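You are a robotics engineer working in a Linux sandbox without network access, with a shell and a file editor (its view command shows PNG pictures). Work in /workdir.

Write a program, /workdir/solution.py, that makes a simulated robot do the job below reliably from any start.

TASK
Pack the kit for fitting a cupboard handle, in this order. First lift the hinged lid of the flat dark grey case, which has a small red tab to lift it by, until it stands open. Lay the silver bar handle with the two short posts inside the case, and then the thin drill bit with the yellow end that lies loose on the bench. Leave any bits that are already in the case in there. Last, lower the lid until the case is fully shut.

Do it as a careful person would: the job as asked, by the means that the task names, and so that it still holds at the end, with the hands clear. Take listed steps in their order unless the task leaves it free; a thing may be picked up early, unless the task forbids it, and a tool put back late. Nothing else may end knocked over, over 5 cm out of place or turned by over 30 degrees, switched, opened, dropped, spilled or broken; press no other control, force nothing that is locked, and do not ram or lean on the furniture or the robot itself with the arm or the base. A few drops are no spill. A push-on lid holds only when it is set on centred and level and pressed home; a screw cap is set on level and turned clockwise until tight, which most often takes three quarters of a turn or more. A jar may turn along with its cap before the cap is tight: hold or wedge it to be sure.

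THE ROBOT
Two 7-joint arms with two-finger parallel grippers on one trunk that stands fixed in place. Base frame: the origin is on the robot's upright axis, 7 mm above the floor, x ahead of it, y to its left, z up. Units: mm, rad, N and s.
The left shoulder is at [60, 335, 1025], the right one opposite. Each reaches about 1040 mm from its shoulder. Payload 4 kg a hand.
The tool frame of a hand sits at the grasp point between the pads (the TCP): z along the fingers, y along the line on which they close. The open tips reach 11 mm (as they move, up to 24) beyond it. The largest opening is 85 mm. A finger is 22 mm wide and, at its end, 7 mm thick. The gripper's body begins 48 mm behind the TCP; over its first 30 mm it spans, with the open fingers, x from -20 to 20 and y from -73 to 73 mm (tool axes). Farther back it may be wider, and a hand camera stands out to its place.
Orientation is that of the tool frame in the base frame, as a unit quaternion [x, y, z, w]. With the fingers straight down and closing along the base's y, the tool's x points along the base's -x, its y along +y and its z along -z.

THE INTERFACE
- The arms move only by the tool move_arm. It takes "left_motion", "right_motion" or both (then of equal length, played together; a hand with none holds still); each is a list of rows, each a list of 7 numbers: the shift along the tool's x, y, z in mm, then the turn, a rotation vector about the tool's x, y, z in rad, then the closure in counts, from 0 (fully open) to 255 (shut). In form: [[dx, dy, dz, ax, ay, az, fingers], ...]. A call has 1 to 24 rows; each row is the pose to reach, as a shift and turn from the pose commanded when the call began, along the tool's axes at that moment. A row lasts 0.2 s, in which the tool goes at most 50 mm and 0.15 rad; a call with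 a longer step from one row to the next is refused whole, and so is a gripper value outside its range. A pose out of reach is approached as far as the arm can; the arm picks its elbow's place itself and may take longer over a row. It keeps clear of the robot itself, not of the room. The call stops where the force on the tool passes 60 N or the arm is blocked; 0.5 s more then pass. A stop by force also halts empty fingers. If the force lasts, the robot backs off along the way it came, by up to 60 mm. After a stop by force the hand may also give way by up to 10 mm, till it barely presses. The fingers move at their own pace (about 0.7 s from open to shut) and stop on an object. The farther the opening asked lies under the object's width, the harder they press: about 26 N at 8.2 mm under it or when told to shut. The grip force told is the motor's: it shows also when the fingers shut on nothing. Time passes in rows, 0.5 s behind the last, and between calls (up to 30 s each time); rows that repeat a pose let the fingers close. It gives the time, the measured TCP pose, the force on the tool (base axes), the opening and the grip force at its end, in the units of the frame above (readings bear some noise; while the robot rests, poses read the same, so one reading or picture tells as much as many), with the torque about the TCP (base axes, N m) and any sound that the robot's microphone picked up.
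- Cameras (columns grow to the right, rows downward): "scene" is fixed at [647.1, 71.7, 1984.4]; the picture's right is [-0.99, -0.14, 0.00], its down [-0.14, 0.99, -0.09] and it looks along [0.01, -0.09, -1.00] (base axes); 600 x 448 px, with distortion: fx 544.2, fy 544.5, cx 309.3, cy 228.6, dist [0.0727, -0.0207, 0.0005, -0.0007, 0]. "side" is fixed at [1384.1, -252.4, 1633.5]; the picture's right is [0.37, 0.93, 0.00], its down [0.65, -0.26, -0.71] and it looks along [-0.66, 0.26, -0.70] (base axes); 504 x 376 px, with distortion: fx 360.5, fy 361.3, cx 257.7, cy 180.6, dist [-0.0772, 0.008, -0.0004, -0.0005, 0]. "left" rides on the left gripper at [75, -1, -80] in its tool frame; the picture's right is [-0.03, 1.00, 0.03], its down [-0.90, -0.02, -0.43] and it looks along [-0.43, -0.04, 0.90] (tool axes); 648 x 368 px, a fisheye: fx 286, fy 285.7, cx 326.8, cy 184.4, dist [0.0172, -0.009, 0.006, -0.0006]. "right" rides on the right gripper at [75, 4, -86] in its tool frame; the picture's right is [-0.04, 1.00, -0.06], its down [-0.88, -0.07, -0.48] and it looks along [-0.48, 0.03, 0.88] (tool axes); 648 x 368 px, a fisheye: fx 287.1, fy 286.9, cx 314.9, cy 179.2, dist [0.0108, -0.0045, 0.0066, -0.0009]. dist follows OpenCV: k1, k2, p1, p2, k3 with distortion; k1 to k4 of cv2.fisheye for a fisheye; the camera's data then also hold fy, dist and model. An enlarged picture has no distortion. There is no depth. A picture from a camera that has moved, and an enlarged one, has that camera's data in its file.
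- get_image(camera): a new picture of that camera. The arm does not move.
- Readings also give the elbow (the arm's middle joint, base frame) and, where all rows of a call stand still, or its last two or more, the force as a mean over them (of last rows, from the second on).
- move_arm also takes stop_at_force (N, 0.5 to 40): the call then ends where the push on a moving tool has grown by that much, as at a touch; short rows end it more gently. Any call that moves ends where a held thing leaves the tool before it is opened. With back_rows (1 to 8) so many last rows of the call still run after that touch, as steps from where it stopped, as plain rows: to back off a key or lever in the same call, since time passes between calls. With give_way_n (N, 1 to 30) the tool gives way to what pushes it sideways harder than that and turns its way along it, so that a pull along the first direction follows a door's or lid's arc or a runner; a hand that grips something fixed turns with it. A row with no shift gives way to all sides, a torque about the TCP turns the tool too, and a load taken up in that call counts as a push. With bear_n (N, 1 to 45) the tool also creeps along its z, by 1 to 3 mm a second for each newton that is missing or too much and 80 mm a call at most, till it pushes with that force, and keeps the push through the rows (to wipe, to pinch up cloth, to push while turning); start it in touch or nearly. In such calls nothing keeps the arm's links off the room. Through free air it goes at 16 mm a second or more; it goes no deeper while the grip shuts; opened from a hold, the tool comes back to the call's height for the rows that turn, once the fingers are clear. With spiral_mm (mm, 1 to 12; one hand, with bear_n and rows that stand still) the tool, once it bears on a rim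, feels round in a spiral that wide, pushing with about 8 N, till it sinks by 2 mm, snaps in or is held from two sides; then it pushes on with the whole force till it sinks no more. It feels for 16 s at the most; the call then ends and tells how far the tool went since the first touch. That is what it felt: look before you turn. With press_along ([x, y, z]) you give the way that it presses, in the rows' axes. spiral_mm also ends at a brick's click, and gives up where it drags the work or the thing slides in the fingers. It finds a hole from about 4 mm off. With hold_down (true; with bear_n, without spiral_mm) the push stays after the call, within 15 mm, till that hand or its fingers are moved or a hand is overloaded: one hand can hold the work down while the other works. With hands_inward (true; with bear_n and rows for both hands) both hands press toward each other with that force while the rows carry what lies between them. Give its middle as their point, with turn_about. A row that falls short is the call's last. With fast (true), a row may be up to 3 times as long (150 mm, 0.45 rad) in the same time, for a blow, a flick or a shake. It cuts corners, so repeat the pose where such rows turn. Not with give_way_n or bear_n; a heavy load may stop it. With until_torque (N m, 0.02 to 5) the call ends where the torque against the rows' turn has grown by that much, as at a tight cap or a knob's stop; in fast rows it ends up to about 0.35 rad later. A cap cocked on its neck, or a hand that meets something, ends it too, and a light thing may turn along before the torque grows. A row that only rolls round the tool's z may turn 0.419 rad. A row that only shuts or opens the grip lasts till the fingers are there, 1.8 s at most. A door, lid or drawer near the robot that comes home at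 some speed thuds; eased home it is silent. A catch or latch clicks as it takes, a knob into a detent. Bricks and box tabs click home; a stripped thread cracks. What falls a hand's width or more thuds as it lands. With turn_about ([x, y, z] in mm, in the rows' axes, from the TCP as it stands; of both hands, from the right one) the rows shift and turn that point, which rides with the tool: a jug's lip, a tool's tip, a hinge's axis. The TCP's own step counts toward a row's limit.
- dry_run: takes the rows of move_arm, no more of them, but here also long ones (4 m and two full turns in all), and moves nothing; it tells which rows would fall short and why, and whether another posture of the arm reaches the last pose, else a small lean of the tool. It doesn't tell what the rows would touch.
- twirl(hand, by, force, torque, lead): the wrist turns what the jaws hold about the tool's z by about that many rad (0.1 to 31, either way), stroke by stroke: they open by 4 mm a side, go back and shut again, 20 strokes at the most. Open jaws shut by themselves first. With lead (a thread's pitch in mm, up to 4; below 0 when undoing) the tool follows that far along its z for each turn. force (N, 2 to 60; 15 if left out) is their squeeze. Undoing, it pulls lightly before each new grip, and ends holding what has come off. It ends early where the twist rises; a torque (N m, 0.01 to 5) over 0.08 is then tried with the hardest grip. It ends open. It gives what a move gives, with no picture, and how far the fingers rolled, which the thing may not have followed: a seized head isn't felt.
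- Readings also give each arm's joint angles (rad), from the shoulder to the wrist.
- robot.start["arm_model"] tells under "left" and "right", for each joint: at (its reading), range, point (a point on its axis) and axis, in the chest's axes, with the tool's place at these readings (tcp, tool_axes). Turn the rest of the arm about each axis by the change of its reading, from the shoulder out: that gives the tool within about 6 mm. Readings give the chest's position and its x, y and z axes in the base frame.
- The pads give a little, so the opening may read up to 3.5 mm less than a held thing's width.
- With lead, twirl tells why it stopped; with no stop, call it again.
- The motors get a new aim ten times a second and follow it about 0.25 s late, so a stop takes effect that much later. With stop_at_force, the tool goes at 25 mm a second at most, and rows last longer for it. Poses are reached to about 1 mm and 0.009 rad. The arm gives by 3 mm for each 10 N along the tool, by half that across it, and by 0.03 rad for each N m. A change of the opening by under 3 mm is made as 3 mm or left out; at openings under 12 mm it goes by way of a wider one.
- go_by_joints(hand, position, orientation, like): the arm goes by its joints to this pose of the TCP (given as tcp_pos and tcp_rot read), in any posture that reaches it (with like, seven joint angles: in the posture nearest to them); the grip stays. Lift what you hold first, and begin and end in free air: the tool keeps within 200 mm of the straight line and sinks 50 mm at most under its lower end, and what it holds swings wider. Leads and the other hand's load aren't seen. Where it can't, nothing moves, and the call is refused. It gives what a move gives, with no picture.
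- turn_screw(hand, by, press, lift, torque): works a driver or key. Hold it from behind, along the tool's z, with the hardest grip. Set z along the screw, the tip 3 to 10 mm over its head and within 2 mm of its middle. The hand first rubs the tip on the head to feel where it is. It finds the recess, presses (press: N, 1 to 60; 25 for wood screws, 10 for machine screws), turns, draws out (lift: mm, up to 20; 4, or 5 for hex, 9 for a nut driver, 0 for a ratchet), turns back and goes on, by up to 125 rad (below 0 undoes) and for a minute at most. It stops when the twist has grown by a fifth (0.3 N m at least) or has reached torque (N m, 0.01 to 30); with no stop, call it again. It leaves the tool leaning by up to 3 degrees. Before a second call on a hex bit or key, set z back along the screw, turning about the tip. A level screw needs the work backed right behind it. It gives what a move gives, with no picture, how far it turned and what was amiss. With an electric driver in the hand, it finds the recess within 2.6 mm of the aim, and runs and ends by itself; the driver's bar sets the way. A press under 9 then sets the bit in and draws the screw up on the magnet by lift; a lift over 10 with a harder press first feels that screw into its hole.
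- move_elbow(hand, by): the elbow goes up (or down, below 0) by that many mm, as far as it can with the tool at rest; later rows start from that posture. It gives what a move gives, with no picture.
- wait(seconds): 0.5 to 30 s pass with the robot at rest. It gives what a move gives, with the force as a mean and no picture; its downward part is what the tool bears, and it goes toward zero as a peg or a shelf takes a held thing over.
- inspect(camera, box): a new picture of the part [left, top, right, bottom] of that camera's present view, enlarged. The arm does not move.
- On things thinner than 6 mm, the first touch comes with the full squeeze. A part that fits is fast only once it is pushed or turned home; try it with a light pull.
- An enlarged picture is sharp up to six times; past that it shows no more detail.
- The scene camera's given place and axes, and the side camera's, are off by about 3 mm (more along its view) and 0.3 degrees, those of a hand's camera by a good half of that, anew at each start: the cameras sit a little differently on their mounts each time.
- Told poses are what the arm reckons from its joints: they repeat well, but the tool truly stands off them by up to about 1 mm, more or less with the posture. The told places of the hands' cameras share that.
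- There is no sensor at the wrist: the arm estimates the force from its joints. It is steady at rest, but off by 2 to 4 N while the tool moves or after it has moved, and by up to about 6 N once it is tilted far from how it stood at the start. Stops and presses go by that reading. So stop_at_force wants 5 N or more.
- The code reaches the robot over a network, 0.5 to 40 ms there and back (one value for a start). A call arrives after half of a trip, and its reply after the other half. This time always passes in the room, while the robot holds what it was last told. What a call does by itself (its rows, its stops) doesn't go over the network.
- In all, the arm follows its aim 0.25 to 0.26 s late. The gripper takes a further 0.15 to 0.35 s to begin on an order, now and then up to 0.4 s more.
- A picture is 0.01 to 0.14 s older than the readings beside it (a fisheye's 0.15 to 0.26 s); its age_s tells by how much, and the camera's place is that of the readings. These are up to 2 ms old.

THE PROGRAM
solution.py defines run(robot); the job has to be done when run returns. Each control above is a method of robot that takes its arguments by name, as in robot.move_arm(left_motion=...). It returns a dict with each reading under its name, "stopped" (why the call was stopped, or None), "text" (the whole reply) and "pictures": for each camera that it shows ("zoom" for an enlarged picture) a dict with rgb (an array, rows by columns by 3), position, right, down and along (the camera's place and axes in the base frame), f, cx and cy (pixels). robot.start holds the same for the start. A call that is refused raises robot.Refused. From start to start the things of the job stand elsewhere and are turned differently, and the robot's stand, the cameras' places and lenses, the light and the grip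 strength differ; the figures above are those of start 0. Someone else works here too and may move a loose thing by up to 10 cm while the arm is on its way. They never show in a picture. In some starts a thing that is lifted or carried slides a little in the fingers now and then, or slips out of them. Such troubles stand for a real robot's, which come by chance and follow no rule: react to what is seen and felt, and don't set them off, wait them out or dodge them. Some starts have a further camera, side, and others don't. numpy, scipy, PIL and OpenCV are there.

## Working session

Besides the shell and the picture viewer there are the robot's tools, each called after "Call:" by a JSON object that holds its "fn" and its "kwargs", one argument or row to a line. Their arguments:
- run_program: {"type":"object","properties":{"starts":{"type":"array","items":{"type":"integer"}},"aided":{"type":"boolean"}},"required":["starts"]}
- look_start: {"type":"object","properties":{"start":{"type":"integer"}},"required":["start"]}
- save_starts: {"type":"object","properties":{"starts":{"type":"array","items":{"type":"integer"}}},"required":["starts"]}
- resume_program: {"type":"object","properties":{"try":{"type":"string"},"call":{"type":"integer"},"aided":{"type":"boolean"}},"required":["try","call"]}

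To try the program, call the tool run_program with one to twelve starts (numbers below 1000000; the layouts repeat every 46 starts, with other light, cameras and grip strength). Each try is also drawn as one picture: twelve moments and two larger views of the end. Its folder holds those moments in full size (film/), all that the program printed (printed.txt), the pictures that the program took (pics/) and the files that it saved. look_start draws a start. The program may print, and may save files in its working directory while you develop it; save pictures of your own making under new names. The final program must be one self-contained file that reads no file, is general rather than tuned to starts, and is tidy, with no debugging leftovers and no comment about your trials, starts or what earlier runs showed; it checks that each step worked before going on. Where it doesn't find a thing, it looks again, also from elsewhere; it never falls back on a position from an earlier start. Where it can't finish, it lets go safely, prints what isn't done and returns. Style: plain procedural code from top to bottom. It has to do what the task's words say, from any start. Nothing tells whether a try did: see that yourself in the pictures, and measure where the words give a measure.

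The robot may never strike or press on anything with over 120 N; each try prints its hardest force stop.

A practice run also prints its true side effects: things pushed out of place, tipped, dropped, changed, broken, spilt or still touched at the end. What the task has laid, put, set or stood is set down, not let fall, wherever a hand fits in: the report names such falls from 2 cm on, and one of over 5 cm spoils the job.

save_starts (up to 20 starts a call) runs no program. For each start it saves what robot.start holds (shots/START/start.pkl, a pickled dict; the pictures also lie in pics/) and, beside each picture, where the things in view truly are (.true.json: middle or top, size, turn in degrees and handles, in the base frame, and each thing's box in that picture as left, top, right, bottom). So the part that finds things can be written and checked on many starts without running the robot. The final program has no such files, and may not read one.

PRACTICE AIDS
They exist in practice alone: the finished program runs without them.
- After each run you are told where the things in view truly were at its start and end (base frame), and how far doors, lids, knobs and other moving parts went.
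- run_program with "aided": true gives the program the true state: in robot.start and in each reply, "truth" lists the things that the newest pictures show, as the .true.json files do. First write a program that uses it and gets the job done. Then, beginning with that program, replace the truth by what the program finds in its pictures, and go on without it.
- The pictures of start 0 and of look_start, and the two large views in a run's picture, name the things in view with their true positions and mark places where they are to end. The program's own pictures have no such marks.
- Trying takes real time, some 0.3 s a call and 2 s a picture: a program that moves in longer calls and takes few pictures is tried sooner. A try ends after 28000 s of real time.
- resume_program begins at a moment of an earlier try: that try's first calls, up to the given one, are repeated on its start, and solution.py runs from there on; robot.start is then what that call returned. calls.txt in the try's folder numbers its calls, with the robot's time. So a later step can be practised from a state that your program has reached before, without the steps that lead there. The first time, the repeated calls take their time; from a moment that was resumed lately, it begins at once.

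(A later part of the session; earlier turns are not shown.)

```bash
cd /workdir; wc -l src/*.py; cat dev/build.sh; cat src/a_head.py src/g_move.py
```

```text
   62 src/a_head.py
  105 src/b_see.py
   58 src/c_map.py
  108 src/d_things.py
   99 src/e_arm.py
  353 src/f_plan.py
  132 src/g_move.py
  467 src/h_job.py
 1384 total
#!/bin/bash
cd /workdir; cat src/[a-y]_*.py "$@" > solution.py; python3 -c "import ast;ast.parse(open('solution.py').read())"; wc -l solution.py
import cv2
import numpy as np
from scipy import ndimage
from scipy.spatial.transform import Rotation

UP = np.array([0.0, 0.0, 1.0])
HANDS = ("left", "right")
OTHER = {"left": "right", "right": "left"}

# A pose on the bench is (x, y, bench height, yaw). The case's own x runs from its middle to its tab.
CASE_FRONT, CASE_END, CASE_RIM, CASE_TOP = 80.0, 130.0, 36.0, 44.0
CASE_INSIDE, CASE_FLOOR = np.array([72.0, 122.0]), 4.0
TAB_LENGTH, TAB_WIDTH = 20.0, 50.0
HINGE = np.array([-CASE_FRONT - 1, 0.0, CASE_TOP])
LID_OPEN = np.radians(100)


# ---------------------------------------------------------------- geometry

def unit(v):
    return v / np.linalg.norm(v, axis=-1, keepdims=True)


def wrap(angle):
    return (angle + np.pi) % (2 * np.pi) - np.pi


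def spin(axis, angle):
    """Rotation matrices about the coordinate axis 0, 1 or 2, one for each angle."""
    i, j = (axis + 1) % 3, (axis + 2) % 3
    m = np.zeros(np.shape(angle) + (3, 3))
    m[..., axis, axis] = 1
    m[..., i, i] = m[..., j, j] = np.cos(angle)
    m[..., j, i] = np.sin(angle)
    m[..., i, j] = -np.sin(angle)
    return m


def apply(matrix, vector):
    return np.einsum("...ij,...j->...i", matrix, np.asarray(vector, float))


def to_base(pose, points):
    return pose[..., :3] + apply(spin(2, pose[..., 3]), points)


def to_own(pose, points):
    return apply(spin(2, -pose[..., 3]), points - pose[..., :3])


def lid_point(point, angle):
    """Where a point of the shut lid is, in the case's frame, once the lid has turned by this angle."""
    return HINGE + apply(spin(1, -np.asarray(angle)), point - HINGE)


def pose_distance(a, b):
    return np.linalg.norm(np.r_[(a - b)[:2], 150 * wrap(a[3] - b[3])])


def combinations(*choices):
    return np.stack(np.meshgrid(*choices, indexing="ij"), -1).reshape(-1, len(choices)).astype(float)


# ---------------------------------------------------------------- moving

def call(job, control, **arguments):
    reply = getattr(job["robot"], control)(**arguments)
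    job["reading"].update(reply)
    return reply


def photo(job, camera):
    return call(job, "get_image", camera=camera)["pictures"][camera]


def close_up(job, camera, picture, point):
    """An enlarged picture of what lies round a point, from the fixed camera that took this picture."""
    corners = project(picture, point + combinations([-130, 130], [-130, 130], [0]))
    box = np.clip([corners.min(0), corners.max(0)], 0, picture["rgb"].shape[1::-1])
    if (box[1] - box[0]).min() < 20:
        return picture
    return call(job, "inspect", camera=camera, box=box.ravel().astype(int).tolist())["pictures"]["zoom"]


def reading(job, hand, name):
    return np.array(job["reading"][f"{hand}_{name}"], float)


def tool_now(job, hand):
    return tool_pose(Rotation.from_quat(reading(job, hand, "tcp_rot")).as_matrix(), reading(job, hand, "tcp_pos"))


def posture_now(job, hand):
    return JOINT_SIGNS[hand] * reading(job, hand, "joint angles")


def motion_row(job, hand, start, tool):
    change = np.linalg.inv(start) @ tool
    closure = round(3 * (85 - job["opening"][hand]))
    return np.r_[change[:3, 3], Rotation.from_matrix(change[:3, :3]).as_rotvec(), closure].tolist()


def move(job, hand, tools, step=25.0, **options):
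    """Move in straight lines through these tool poses; False if the robot stopped on the way."""
    path = [tool_now(job, hand)]
    for tool in tools:
        last = path[-1]
        shift, turn = tool[:3, 3] - last[:3, 3], Rotation.from_matrix(last[:3, :3].T @ tool[:3, :3]).as_rotvec()
        count = int(max(np.linalg.norm(shift), 220 * np.linalg.norm(turn)) / step) + 1
        path += [tool_pose(last[:3, :3] @ Rotation.from_rotvec(turn * t).as_matrix(), last[:3, 3] + shift * t)
                 for t in np.linspace(0, 1, count + 1)[1:]]
    for first in range(1, len(path), 24):
        rows = [motion_row(job, hand, path[first - 1], tool) for tool in path[first:first + 24]]
        if call(job, "move_arm", **{f"{hand}_motion": rows}, **options)["stopped"]:
            return False
    return True


def nudge(job, shifts, count=1):
    """Shift the aims of one hand or both, together."""
    motions = {}
    for hand, shift in shifts.items():
        tool = tool_now(job, hand)
        motions[f"{hand}_motion"] = [motion_row(job, hand, tool, shifted(tool, shift * t))
                                     for t in np.linspace(0, 1, count + 1)[1:]]
    return not call(job, "move_arm", **motions)["stopped"]


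def grip(job, hand, opening):
    """Ask for an opening; gives the one that the fingers reached."""
    if opening != job["opening"][hand]:
        job["opening"][hand] = opening
        nudge(job, {hand: np.zeros(3)})
    return reading(job, hand, "opening")


def swing_joints(job, hand, goal, splits=3):
    """Go to a posture by the joints, in shorter stages where the robot refuses a long one."""
    tool = arm_places(hand, goal)[2]
    try:
        return not call(job, "go_by_joints", hand=hand, position=tool[:3, 3].tolist(),
                        orientation=Rotation.from_matrix(tool[:3, :3]).as_quat().tolist(),
                        like=(JOINT_SIGNS[hand] * goal).tolist())["stopped"]
    except job["robot"].Refused:
        if not splits:
            return move(job, hand, [tool])
    middle = (posture_now(job, hand) + goal) / 2
    return swing_joints(job, hand, middle, splits - 1) and swing_joints(job, hand, goal, splits - 1)


def fly(job, hand, goal):
    """Take an empty hand through free air to a posture, raising the arm as far as that needs."""
    start = posture_now(job, hand)
    other = arm_balls(OTHER[hand], posture_now(job, OTHER[hand]), 60)
    opening = job["opening"][hand]
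    routes = []
    for first, last in combinations([0, 0.15, 0.35, 0.6], [0, 0.15, 0.35, 0.6]):
        raised = [q - by * np.eye(7)[1] for q, by in ((start, first), (goal, last)) if by and q[1] - by > -0.3]
        stops = [start, *raised, goal]
        path = np.vstack([np.linspace(a, b, 25) for a, b in zip(stops, stops[1:])])
        tools = arm_places(hand, path)[2]
        tips = np.stack([tools @ [0, s * (opening / 2 + 5), 10, 1] for s in (-1, 1)], 1) * [1, 1, 1, 16]
        balls = np.concatenate([arm_balls(hand, path, opening), tips], 1)
        gap = np.min([case_gap(balls, job["case"], job["lid"]), bench_gap(job, balls), ball_gap(balls, other)], 0)
        from_ends = np.linalg.norm(tools[:, None, :3, 3] - tools[[0, -1], :3, 3], axis=-1)
        wanted = np.minimum((gap[[0, -1]] - 5 + 0.1 * from_ends).min(1), 40)
        routes.append({"cost": max((wanted - gap).max(), 0) + 3 * len(raised) + 5 * (first + last), "stops": stops[1:]})
    return all(swing_joints(job, hand, stop) for stop in cheapest(routes)["stops"])


def park(job, hand):
    """Fold an arm up beside its shoulder, clear of the work."""
    if hand in job["out"]:
        go = fly if "to clutter" in job else swing_joints
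        go(job, hand, np.array([job["rest"][hand], -0.2, 0, 1.65, 0, 1.65, 0]))
        job["out"].discard(hand)


def reach_out(job, hand, tool, opening, alone=True):
    if alone:
        park(job, OTHER[hand])
    job["out"].add(hand)
    arrived = fly(job, hand, posture_for(hand, tool))
    grip(job, hand, opening)
    return arrived


def touch_down(job, hand, tool, above, below):
    """Lower the tool onto something near this pose; gives how far over the pose it touched, or None."""
    move(job, hand, [shifted(tool, above * UP)], step=15)
    if move(job, hand, [shifted(tool, -below * UP)], step=3, stop_at_force=7):
        return None
    return tool_now(job, hand)[2, 3] - tool[2, 3]
```

```bash
cd /workdir; cat src/h_job.py
```

```text
# ---------------------------------------------------------------- looking for things

def bearing_of(hand, point):
    return np.arctan2(point[1] - SHOULDER[hand][1], point[0] - SHOULDER[hand][0])


def widen_sector(job, hand, point):
    job["sector"][hand] = max(job["sector"].get(hand, -np.pi), OUTWARD[hand] * bearing_of(hand, point))


def note_places(job):
    """Bring up to date what follows from the places of the things."""
    job["to kit"] = kit_distance(job)
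    for hand in HANDS:
        for pose in (job["case"], *job["kit"].values()):
            widen_sector(job, hand, pose)


def look_for_case(job, heights):
    """Look for the shut case with one camera after the other, the arms out of the way."""
    for hand in HANDS:
        park(job, hand)
    for camera in (*job["fixed cameras"], *HANDS):
        case = search_case(photo(job, camera), heights)
        if case is not None:
            return case
    return None


def check_case(job, hand):
    """Measure the shut case with this hand's camera; False if it isn't about where it was taken to be."""
    picture, before = photo(job, hand), job["case"]
    case = fit_case([picture], before, 0.0, (8, 4, 1.5))
    log('match', case_match(picture, case))
    in_view = case_match(picture, case).min() > 0.2
    if not in_view:
        case = look_for_case(job, before[2:3])
    if case is not None:
        job["case"] = case
        note_places(job)
    return in_view and pose_distance(case, before) < 25


def see_thing(job, picture, name, near, radius):
    """Note where a loose thing lies, if this picture shows it near the point and outside the case."""
    found = match_thing(job, picture, name, np.r_[near[:2], job["case"][2]], radius)
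    log('see', name, [(round(float(m), 2), p * [1, 1, 1, 57.3]) for m, p in found[:2]])
    poses = [pose for match, pose in found if match > 0.5 and not lies_inside(job["case"], name, pose)]
    if not poses:
        return False
    job["kit"][name] = poses[0]
    note_places(job)
    return True


def look_for_thing(job, name):
    """Look over the bench with the fixed cameras, and failing that with a hand's camera from place to place."""
    for hand in HANDS:
        park(job, hand)
    for camera in job["fixed cameras"]:
        picture = photo(job, camera)
        for _, guess in match_thing(job, picture, name, job["case"], 700):
            if see_thing(job, close_up(job, camera, picture, guess[:3]), name, guess, 30):
                return True
    for point in job["case"][:3] + combinations([0, -200, 200], [0, -250, 250, -500, 500], [0]):
        plan = read_map(job["to edge"], point) > 0 and plan_view(job, point, 220, np.pi / 2)
        if plan and reach_out(job, plan["hand"], plan["tool"], 85):
            if see_thing(job, photo(job, plan["hand"]), name, point, 250):
                return True
    return False


def survey(job):
    """Find the case, the free part of the bench and the two things to pack."""
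    hand_views = [job["reading"]["pictures"][hand] for hand in HANDS]
    for hand in HANDS:
        job["rest"][hand] = bearing_of(hand, reading(job, hand, "tcp_pos"))
        widen_sector(job, hand, reading(job, hand, "tcp_pos"))
    case = look_for_case(job, np.arange(700, 1001, 50))
    if case is None:
        return False
    pictures = [photo(job, camera) for camera in job["fixed cameras"]] + hand_views
    job["case"] = fit_case(pictures, case, 0.0, (10, 5, 2.5), free_height=True)
    top, bare = bare_bench(pictures, job["case"])
    bench = map_points(job["case"][2])[top]
    for hand in HANDS:
        widen_sector(job, hand, bench[np.linalg.norm(bench - SHOULDER[hand], axis=1).argmin()])
    job["to edge"] = ndimage.distance_transform_edt(ndimage.binary_dilation(top, iterations=5)) * CELL
    job["to clutter"] = ndimage.distance_transform_edt(~top | bare) * CELL
    note_places(job)
    if not all(look_for_thing(job, name) for name in THINGS):
        return False
    job["to clutter"] = ndimage.distance_transform_edt(~top | bare | (job["to kit"] < 30)) * CELL
    for hand in HANDS:
        job["rest"][hand] = np.median([0, job["rest"][hand], OUTWARD[hand] * job["sector"][hand]])
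    return True


def look_into_case(job):
    """Look down into the open case; note where it stands and what it holds."""
    plan = plan_view(job, job["case"][:3], 170, job["case"][3] + np.pi / 2)
    if plan and reach_out(job, plan["hand"], plan["tool"], 85):
        picture = photo(job, plan["hand"])
        case = fit_case([picture], job["case"], LID_OPEN, (10, 5, 1.5))
        log('match', case_match(picture, case, LID_OPEN))
        if case_match(picture, case, LID_OPEN)[0] > 0.3:
            job["case"], job["contents"] = case, case_contents(picture, case)
            return picture
    return None


def feel_height(job):
    """Touch the lid, which tells the height of the bench."""
    for _ in range(3):
        plan = plan_press(job, to_base(job["case"], [[0, 0, CASE_TOP]]))
        if not plan:
            return False
        hand, tool = plan["hand"], plan["tools"][0]
        reach_out(job, hand, drawn_back(tool, STANDOFF), 0)
        over = touch_down(job, hand, tool, 20, 20)
        move(job, hand, [drawn_back(tool, STANDOFF)])
        if over is not None:
            for pose in (job["case"], *job["kit"].values()):
                pose[2] += over
            return True
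        grip(job, hand, 85)
        check_case(job, hand)
    return False


# ---------------------------------------------------------------- moving the case

def let_go(job, hand, back=STANDOFF):
    grip(job, hand, min(reading(job, hand, "opening") + 18, 85))
    move(job, hand, [drawn_back(tool_now(job, hand), back)], step=15)


def pinch_tab(job, hand, tool, outward, clearance):
    """Put the fingers down beside the tab, draw them up against the lid's edge and shut them."""
    grip(job, hand, 62)
    beside, against = (shifted(tool, by * outward) for by in (clearance, -3))
    move(job, hand, [drawn_back(beside, 28)])
    arrived = move(job, hand, [drawn_back(beside, -3), drawn_back(against, -3), tool], step=4, stop_at_force=12)
    if arrived and abs(grip(job, hand, 0) - TAB_WIDTH) < 7:
        return True
    grip(job, hand, 62)
    let_go(job, hand)
    return False


def take_shut_tab(job, hand, pinch):
    """Take the tab of the shut case, which gives way a little and so comes to stand square to the fingers."""
    reach_out(job, hand, drawn_back(tool_at(job["case"], pinch), STANDOFF), 85)
    if not check_case(job, hand):
        return False
    job.setdefault("home", job["case"].copy())
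    front = apply(spin(2, job["case"][3]), [1, 0, 0])
    job["case"][:3] -= 2 * front
    return pinch_tab(job, hand, tool_at(job["case"], pinch), front, 7)


def slide_case(job, plan):
    """Slide the shut case over the bench by its tab."""
    hand, way = plan["hand"], plan["way"]
    if not take_shut_tab(job, hand, plan["pinch"]):
        return False
    error = job["case"] - way[0]
    way = way + np.outer(np.linspace(1, 0, len(way)), np.r_[error[:3], wrap(error[3])])
    way[:, 2] = job["case"][2]
    arrived = move(job, hand, tool_at(way, plan["pinch"]), step=12)
    held = tool_now(job, hand) @ np.linalg.inv(plan["pinch"])
    job["case"] = np.r_[held[:2, 3], way[0, 2], np.arctan2(held[1, 0], held[0, 0])]
    let_go(job, hand)
    return arrived


def draw_along(job, plan):
    """Set the shut fingertips on a thing and draw it over the bench."""
    hand, tools = plan["hand"], plan["tools"]
    reach_out(job, hand, drawn_back(tools[0], STANDOFF), 0)
    over = touch_down(job, hand, tools[0], 12, 9)
    if over is not None:
        down = (-UP @ tools[0, :3, :3]).tolist()
        move(job, hand, [tool_now(job, hand), *shifted(tools[1:], over * UP)], step=8, bear_n=12, press_along=down)
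    tool = tool_now(job, hand)
    move(job, hand, [shifted(tool, 20 * UP), drawn_back(tool, STANDOFF + 10)], step=15)
    grip(job, hand, 85)
    return over is not None


def bring_case_near(job):
    """Slide the case to where both hands can work on it, unless they can as it stands; gives the plan for the lid."""
    for _ in range(6):
        plan = plan_work_place(job)
        if plan:
            job["stops"].append(job["case"].copy())
            lifting = ("way" not in plan or slide_case(job, plan)) and plan_lid(job, job["case"])
            if lifting:
                return lifting
            continue
        plan = plan_draw(job, "case")
        if not plan:
            return None
        job.setdefault("home", job["case"].copy())
        if draw_along(job, plan):
            job["case"] = plan["goal"]
        check_case(job, plan["hand"])
    return None


def put_case_back(job):
    """Return the shut case to where it stood: by its tab as far as that reaches, then with the fingertips."""
    for _ in range(6):
        hand = next(iter(job["out"]), None)
        if hand:
            grip(job, hand, 85)
            check_case(job, hand)
        case, home = job["case"], job["home"]
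        if pose_distance(case, home) < 22:
            return True
        goals = [goal for goal in (home, *job["stops"]) if pose_distance(goal, home) < pose_distance(case, home) - 20]
        plan = next(filter(None, (plan_way(job, case, goal) for goal in goals)), None)
        if plan:
            slide_case(job, plan)
            continue
        ahead = unit(home[:3] - case[:3])
        plan = cheapest([plan_press(job, np.linspace(case[:3], home[:3] + 8 * ahead, 12) + by * ahead + CASE_TOP * UP)
                         for by in (15, 25)])
        if not plan:
            return False
        if draw_along(job, plan):
            job["case"] = np.r_[home[:3], case[3]]
    return False


# ---------------------------------------------------------------- the lid

def release_catch(job, hand):
    """Lift the pinched tab while the other hand's fingertips hold the front wall down by friction."""
    helper = OTHER[hand]
    front = apply(spin(2, job["case"][3]), [1, 0, 0])
    rest = {h: (reading(job, h, "tcp_pos"), reading(job, h, "force")) for h in HANDS}
    spent = {h: np.zeros(3) for h in HANDS}
    released = False
    for _ in range(40):
        moved = {h: reading(job, h, "tcp_pos") - rest[h][0] for h in HANDS}
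        lift = (rest[hand][1] - reading(job, hand, "force"))[2]
        push = (reading(job, helper, "force") - rest[helper][1]) @ front
        log('lift %.1f push %.1f' % (lift, push), moved[hand], moved[helper], reading(job, helper, "force") - rest[helper][1])
        released = moved[hand][2] > 13 and lift < 6 and push > 10
        if released or moved[hand][2] > 26 or lift > 45 or (spent[hand] - moved[hand])[2] > 14 + lift / 2:
            break
        pull = np.clip(0.5 * (np.clip(9 + lift, 18, 45) - push), -2, 5)
        shifts = {hand: 0.9 * pull * front + (2.5 if push > 12 else 0) * UP,
                  helper: np.clip(-0.8 * (moved[helper] + 5 * front), -6, 6) - 0.4 * pull * front}
        if not nudge(job, shifts):
            return False
        spent = {h: spent[h] + shifts[h] for h in HANDS}
    nudge(job, {hand: 18 * released * UP - spent[hand], helper: -spent[helper]}, 6)
    return released


def lid_arc(job, degrees):
    plan = job["lifting"]
    return tool_at(job["case"], swung(plan["pinch"], np.radians(degrees), plan["last pitch"]))


def unlatch_lid(job):
    """Undo the catch with the other hand's help, once the tab is pinched."""
    plan = job["lifting"]
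    hand, helper = plan["hand"], OTHER[plan["hand"]]
    near, far = (tool_at(job["case"], shifted(plan["brace"], [by, 0, 0])) for by in (5, 50))
    nudge(job, {hand: 5 * UP})
    reach_out(job, helper, shifted(far, 40 * UP), 0, alone=False)
    move(job, helper, [far], step=15)
    released = move(job, helper, [near], step=5, stop_at_force=12) and release_catch(job, hand)
    move(job, helper, [far, shifted(far, 40 * UP)], step=12)
    park(job, helper)
    return released


def swing_lid(job, first, last):
    """Lead the pinched tab from one angle to another and let it go; False if it left the fingers on the way."""
    hand = job["lifting"]["hand"]
    grip(job, hand, TAB_WIDTH - 5)
    arrived = move(job, hand, lid_arc(job, np.linspace(first, last, int(abs(last - first) / 2) + 2)[1:]))
    let_go(job, hand, 45)
    if not arrived:
        call(job, "wait", seconds=15)
    return arrived


def take_standing_tab(job, degrees):
    plan, tool = job["lifting"], lid_arc(job, degrees)
    reach_out(job, plan["hand"], drawn_back(tool, 45), 62)
    outward = apply(spin(2, job["case"][3]) @ spin(1, plan["last pitch"]), [1, 0, 0])
    return pinch_tab(job, plan["hand"], shifted(tool, -1.5 * outward), outward, 12)


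def see_lid(job):
    """The raised lid's angle in degrees, from where the hand's camera shows the tab; 0 if it doesn't show."""
    picture, angles = photo(job, job["lifting"]["hand"]), np.arange(70, 103)
    match = [case_contrast(picture, job["case"][None], np.radians(angle), 4)[1, 0] for angle in angles]
    log('lid seen', angles[np.argmax(match)], max(match))
    return angles[np.argmax(match)] if max(match) > 0.35 else 0


def lid_is_down(job):
    case = look_for_case(job, job["case"][2:3])
    if case is not None:
        job["case"], job["lid"] = case, 0.0
    return case is not None


def raise_lid(job):
    """Swing the unlatched lid up until it stands by itself."""
    job["lid"], degrees = LID_OPEN, 6
    for _ in range(3):
        arrived = swing_lid(job, degrees, 101)
        degrees = see_lid(job)
        if not degrees:
            return not lid_is_down(job)
        if degrees > (92 if arrived else 96) or not take_standing_tab(job, degrees):
            break
    return degrees > 85 or not lid_is_down(job)


def open_lid(job):
    for _ in range(4):
        plan = job["lifting"] = bring_case_near(job)
        if not plan:
            return False
        for _ in range(2):
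            if not take_shut_tab(job, plan["hand"], plan["pinch"]):
                break
            if not unlatch_lid(job):
                let_go(job, plan["hand"])
            elif raise_lid(job):
                return look_into_case(job) is not None
        else:
            job["catch force"] *= 1.4
    return False


def lower_lid(job):
    for _ in range(4):
        reach_out(job, job["lifting"]["hand"], drawn_back(lid_arc(job, 100), 45), 62)
        degrees = see_lid(job)
        if not degrees and lid_is_down(job):
            return True
        degrees = min(degrees + 1, 101) if degrees else 100
        if not take_standing_tab(job, degrees):
            look_into_case(job)
        elif swing_lid(job, degrees, 2.5):
            job["lid"] = 0.0
            return True
    return False


def press_lid(job):
    """Press the lowered lid home, as near its front edge as the arms reach, until it feels flush."""
    plans = (plan_press(job, to_base(job["case"], [[x, 0, CASE_TOP]])) for x in (CASE_FRONT - 18, 30, 0))
    plan = next(filter(None, plans), None)
    if not plan:
        return False
    hand, tool = plan["hand"], plan["tools"][0]
    reach_out(job, hand, drawn_back(tool, STANDOFF), 0)
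    over = touch_down(job, hand, tool, 20, 10)
    for force in (20, 32, 45):
        if over is None or over < 1.5:
            break
        move(job, hand, [tool_now(job, hand)] * 6, bear_n=force, press_along=(-UP @ tool[:3, :3]).tolist())
        log('pressed', over, tool_now(job, hand)[2, 3] - tool[2, 3])
        move(job, hand, [shifted(tool, 30 * UP)], step=10)
        over = touch_down(job, hand, tool, 14, 10)
    log('flush', over)
    move(job, hand, [shifted(tool, 20 * UP), drawn_back(tool, STANDOFF + 20)], step=15)
    return over is not None and over < 1.5


def shut_lid(job):
    return lower_lid(job) and (press_lid(job) or lid_is_down(job) and press_lid(job))


# ---------------------------------------------------------------- packing

def look_at_thing(job, name, hand):
    """Measure a loose thing with this hand's camera, or else look for it; False if it can't be found."""
    return see_thing(job, photo(job, hand), name, job["kit"][name], 130) or look_for_thing(job, name)


def carry_into_case(job, name, plan):
    """Take a thing and set it down in the case; it goes back to the bench if it comes to rest on something high."""
    hand, width = plan["hand"], THINGS[name]["width"]
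    tool, way = tool_at(job["kit"][name], plan["grasp"]), tool_at(plan["way"], plan["grasp"])
    way[0] = shifted(tool, CARRY_HEIGHT * UP)
    grip(job, hand, width + 24)
    move(job, hand, [shifted(tool, 20 * UP)], step=15)
    move(job, hand, [shifted(tool, 1 * UP)], step=4, stop_at_force=8)
    laid = width - 5 < grip(job, hand, 0) < width + 8 and move(job, hand, way[:1], step=12) and move(job, hand, way[1:])
    if laid:
        photo(job, hand)
        depth = CARRY_HEIGHT - CASE_FLOOR
        over = touch_down(job, hand, shifted(way[-1], -depth * UP), depth, 3) or 0
        log('laid', over, reading(job, hand, "force"))
        laid = reading(job, hand, "opening") > width - 5
        if laid and over > min(width - 2 + 3 * len(job["blocked spots"]), 18):
            job["blocked spots"].append(plan["spot"])
            laid = False
            if move(job, hand, way[-1:], step=12) and move(job, hand, way[-2::-1]):
                touch_down(job, hand, tool, 25, 3)
    grip(job, hand, max(reading(job, hand, "opening"), width) + 8)
    left_at = tool_now(job, hand) @ np.linalg.inv(plan["grasp"])
    job["kit"][name] = np.r_[left_at[:2, 3], job["case"][2], np.arctan2(left_at[1, 0], left_at[0, 0])]
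    move(job, hand, [drawn_back(tool_now(job, hand), STANDOFF)], step=12)
    grip(job, hand, 85)
    return laid


def pack(job, name):
    """Bring a thing into the case, drawing it nearer first if need be."""
    job["blocked spots"] = []
    held_before = ndimage.grey_dilation(job["contents"], 5)
    for _ in range(12):
        expected = job["kit"][name]
        transfer = plan_transfer(job, name)
        plan = transfer or plan_draw(job, name)
        if not plan:
            return False
        hand = plan["hand"]
        reach_out(job, hand, drawn_back(tool_at(expected, plan["grasp"]) if transfer else plan["tools"][0], STANDOFF), 85)
        if not look_at_thing(job, name, hand):
            return False
        if hand not in job["out"] or pose_distance(job["kit"][name], expected) > 25:
            continue
        if not transfer:
            plan["tools"] = shifted(plan["tools"], (job["kit"][name] - expected)[:3])
            if draw_along(job, plan):
                job["kit"][name] = plan["goal"]
            continue
        laid = carry_into_case(job, name, plan)
        if not laid and see_thing(job, photo(job, hand), name, job["kit"][name], 130) and not job["blocked spots"]:
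            continue
        shows = look_into_case(job) is not None and (job["contents"] - held_before > 0.5).sum() * FINE_CELL**2 > 300
        log('shows', (job["contents"] - held_before > 0.5).sum() * FINE_CELL**2)
        if laid and shows or not look_for_thing(job, name):
            del job["kit"][name]
            note_places(job)
            return laid or shows
    return False


def run(robot):
    job = {"robot": robot, "reading": dict(robot.start), "opening": dict.fromkeys(HANDS, 85), "out": set(HANDS),
           "fixed cameras": [camera for camera in ("scene", "side") if camera in robot.start["pictures"]],
           "lid": 0.0, "kit": {}, "rest": {}, "sector": {}, "stops": [], "catch force": 22.0}
    steps = [("survey", survey), ("feel", feel_height), ("open", open_lid), ("handle", lambda j: pack(j, "handle")),
             ("bit", lambda j: pack(j, "bit")), ("shut", shut_lid), ("back", put_case_back), ("feel again", press_lid)]
    for name, step in steps:
        log('=== STEP', name)
        if not step(job):
            print("not done:", name)
            break
    for hand in HANDS:
        park(job, hand)
```

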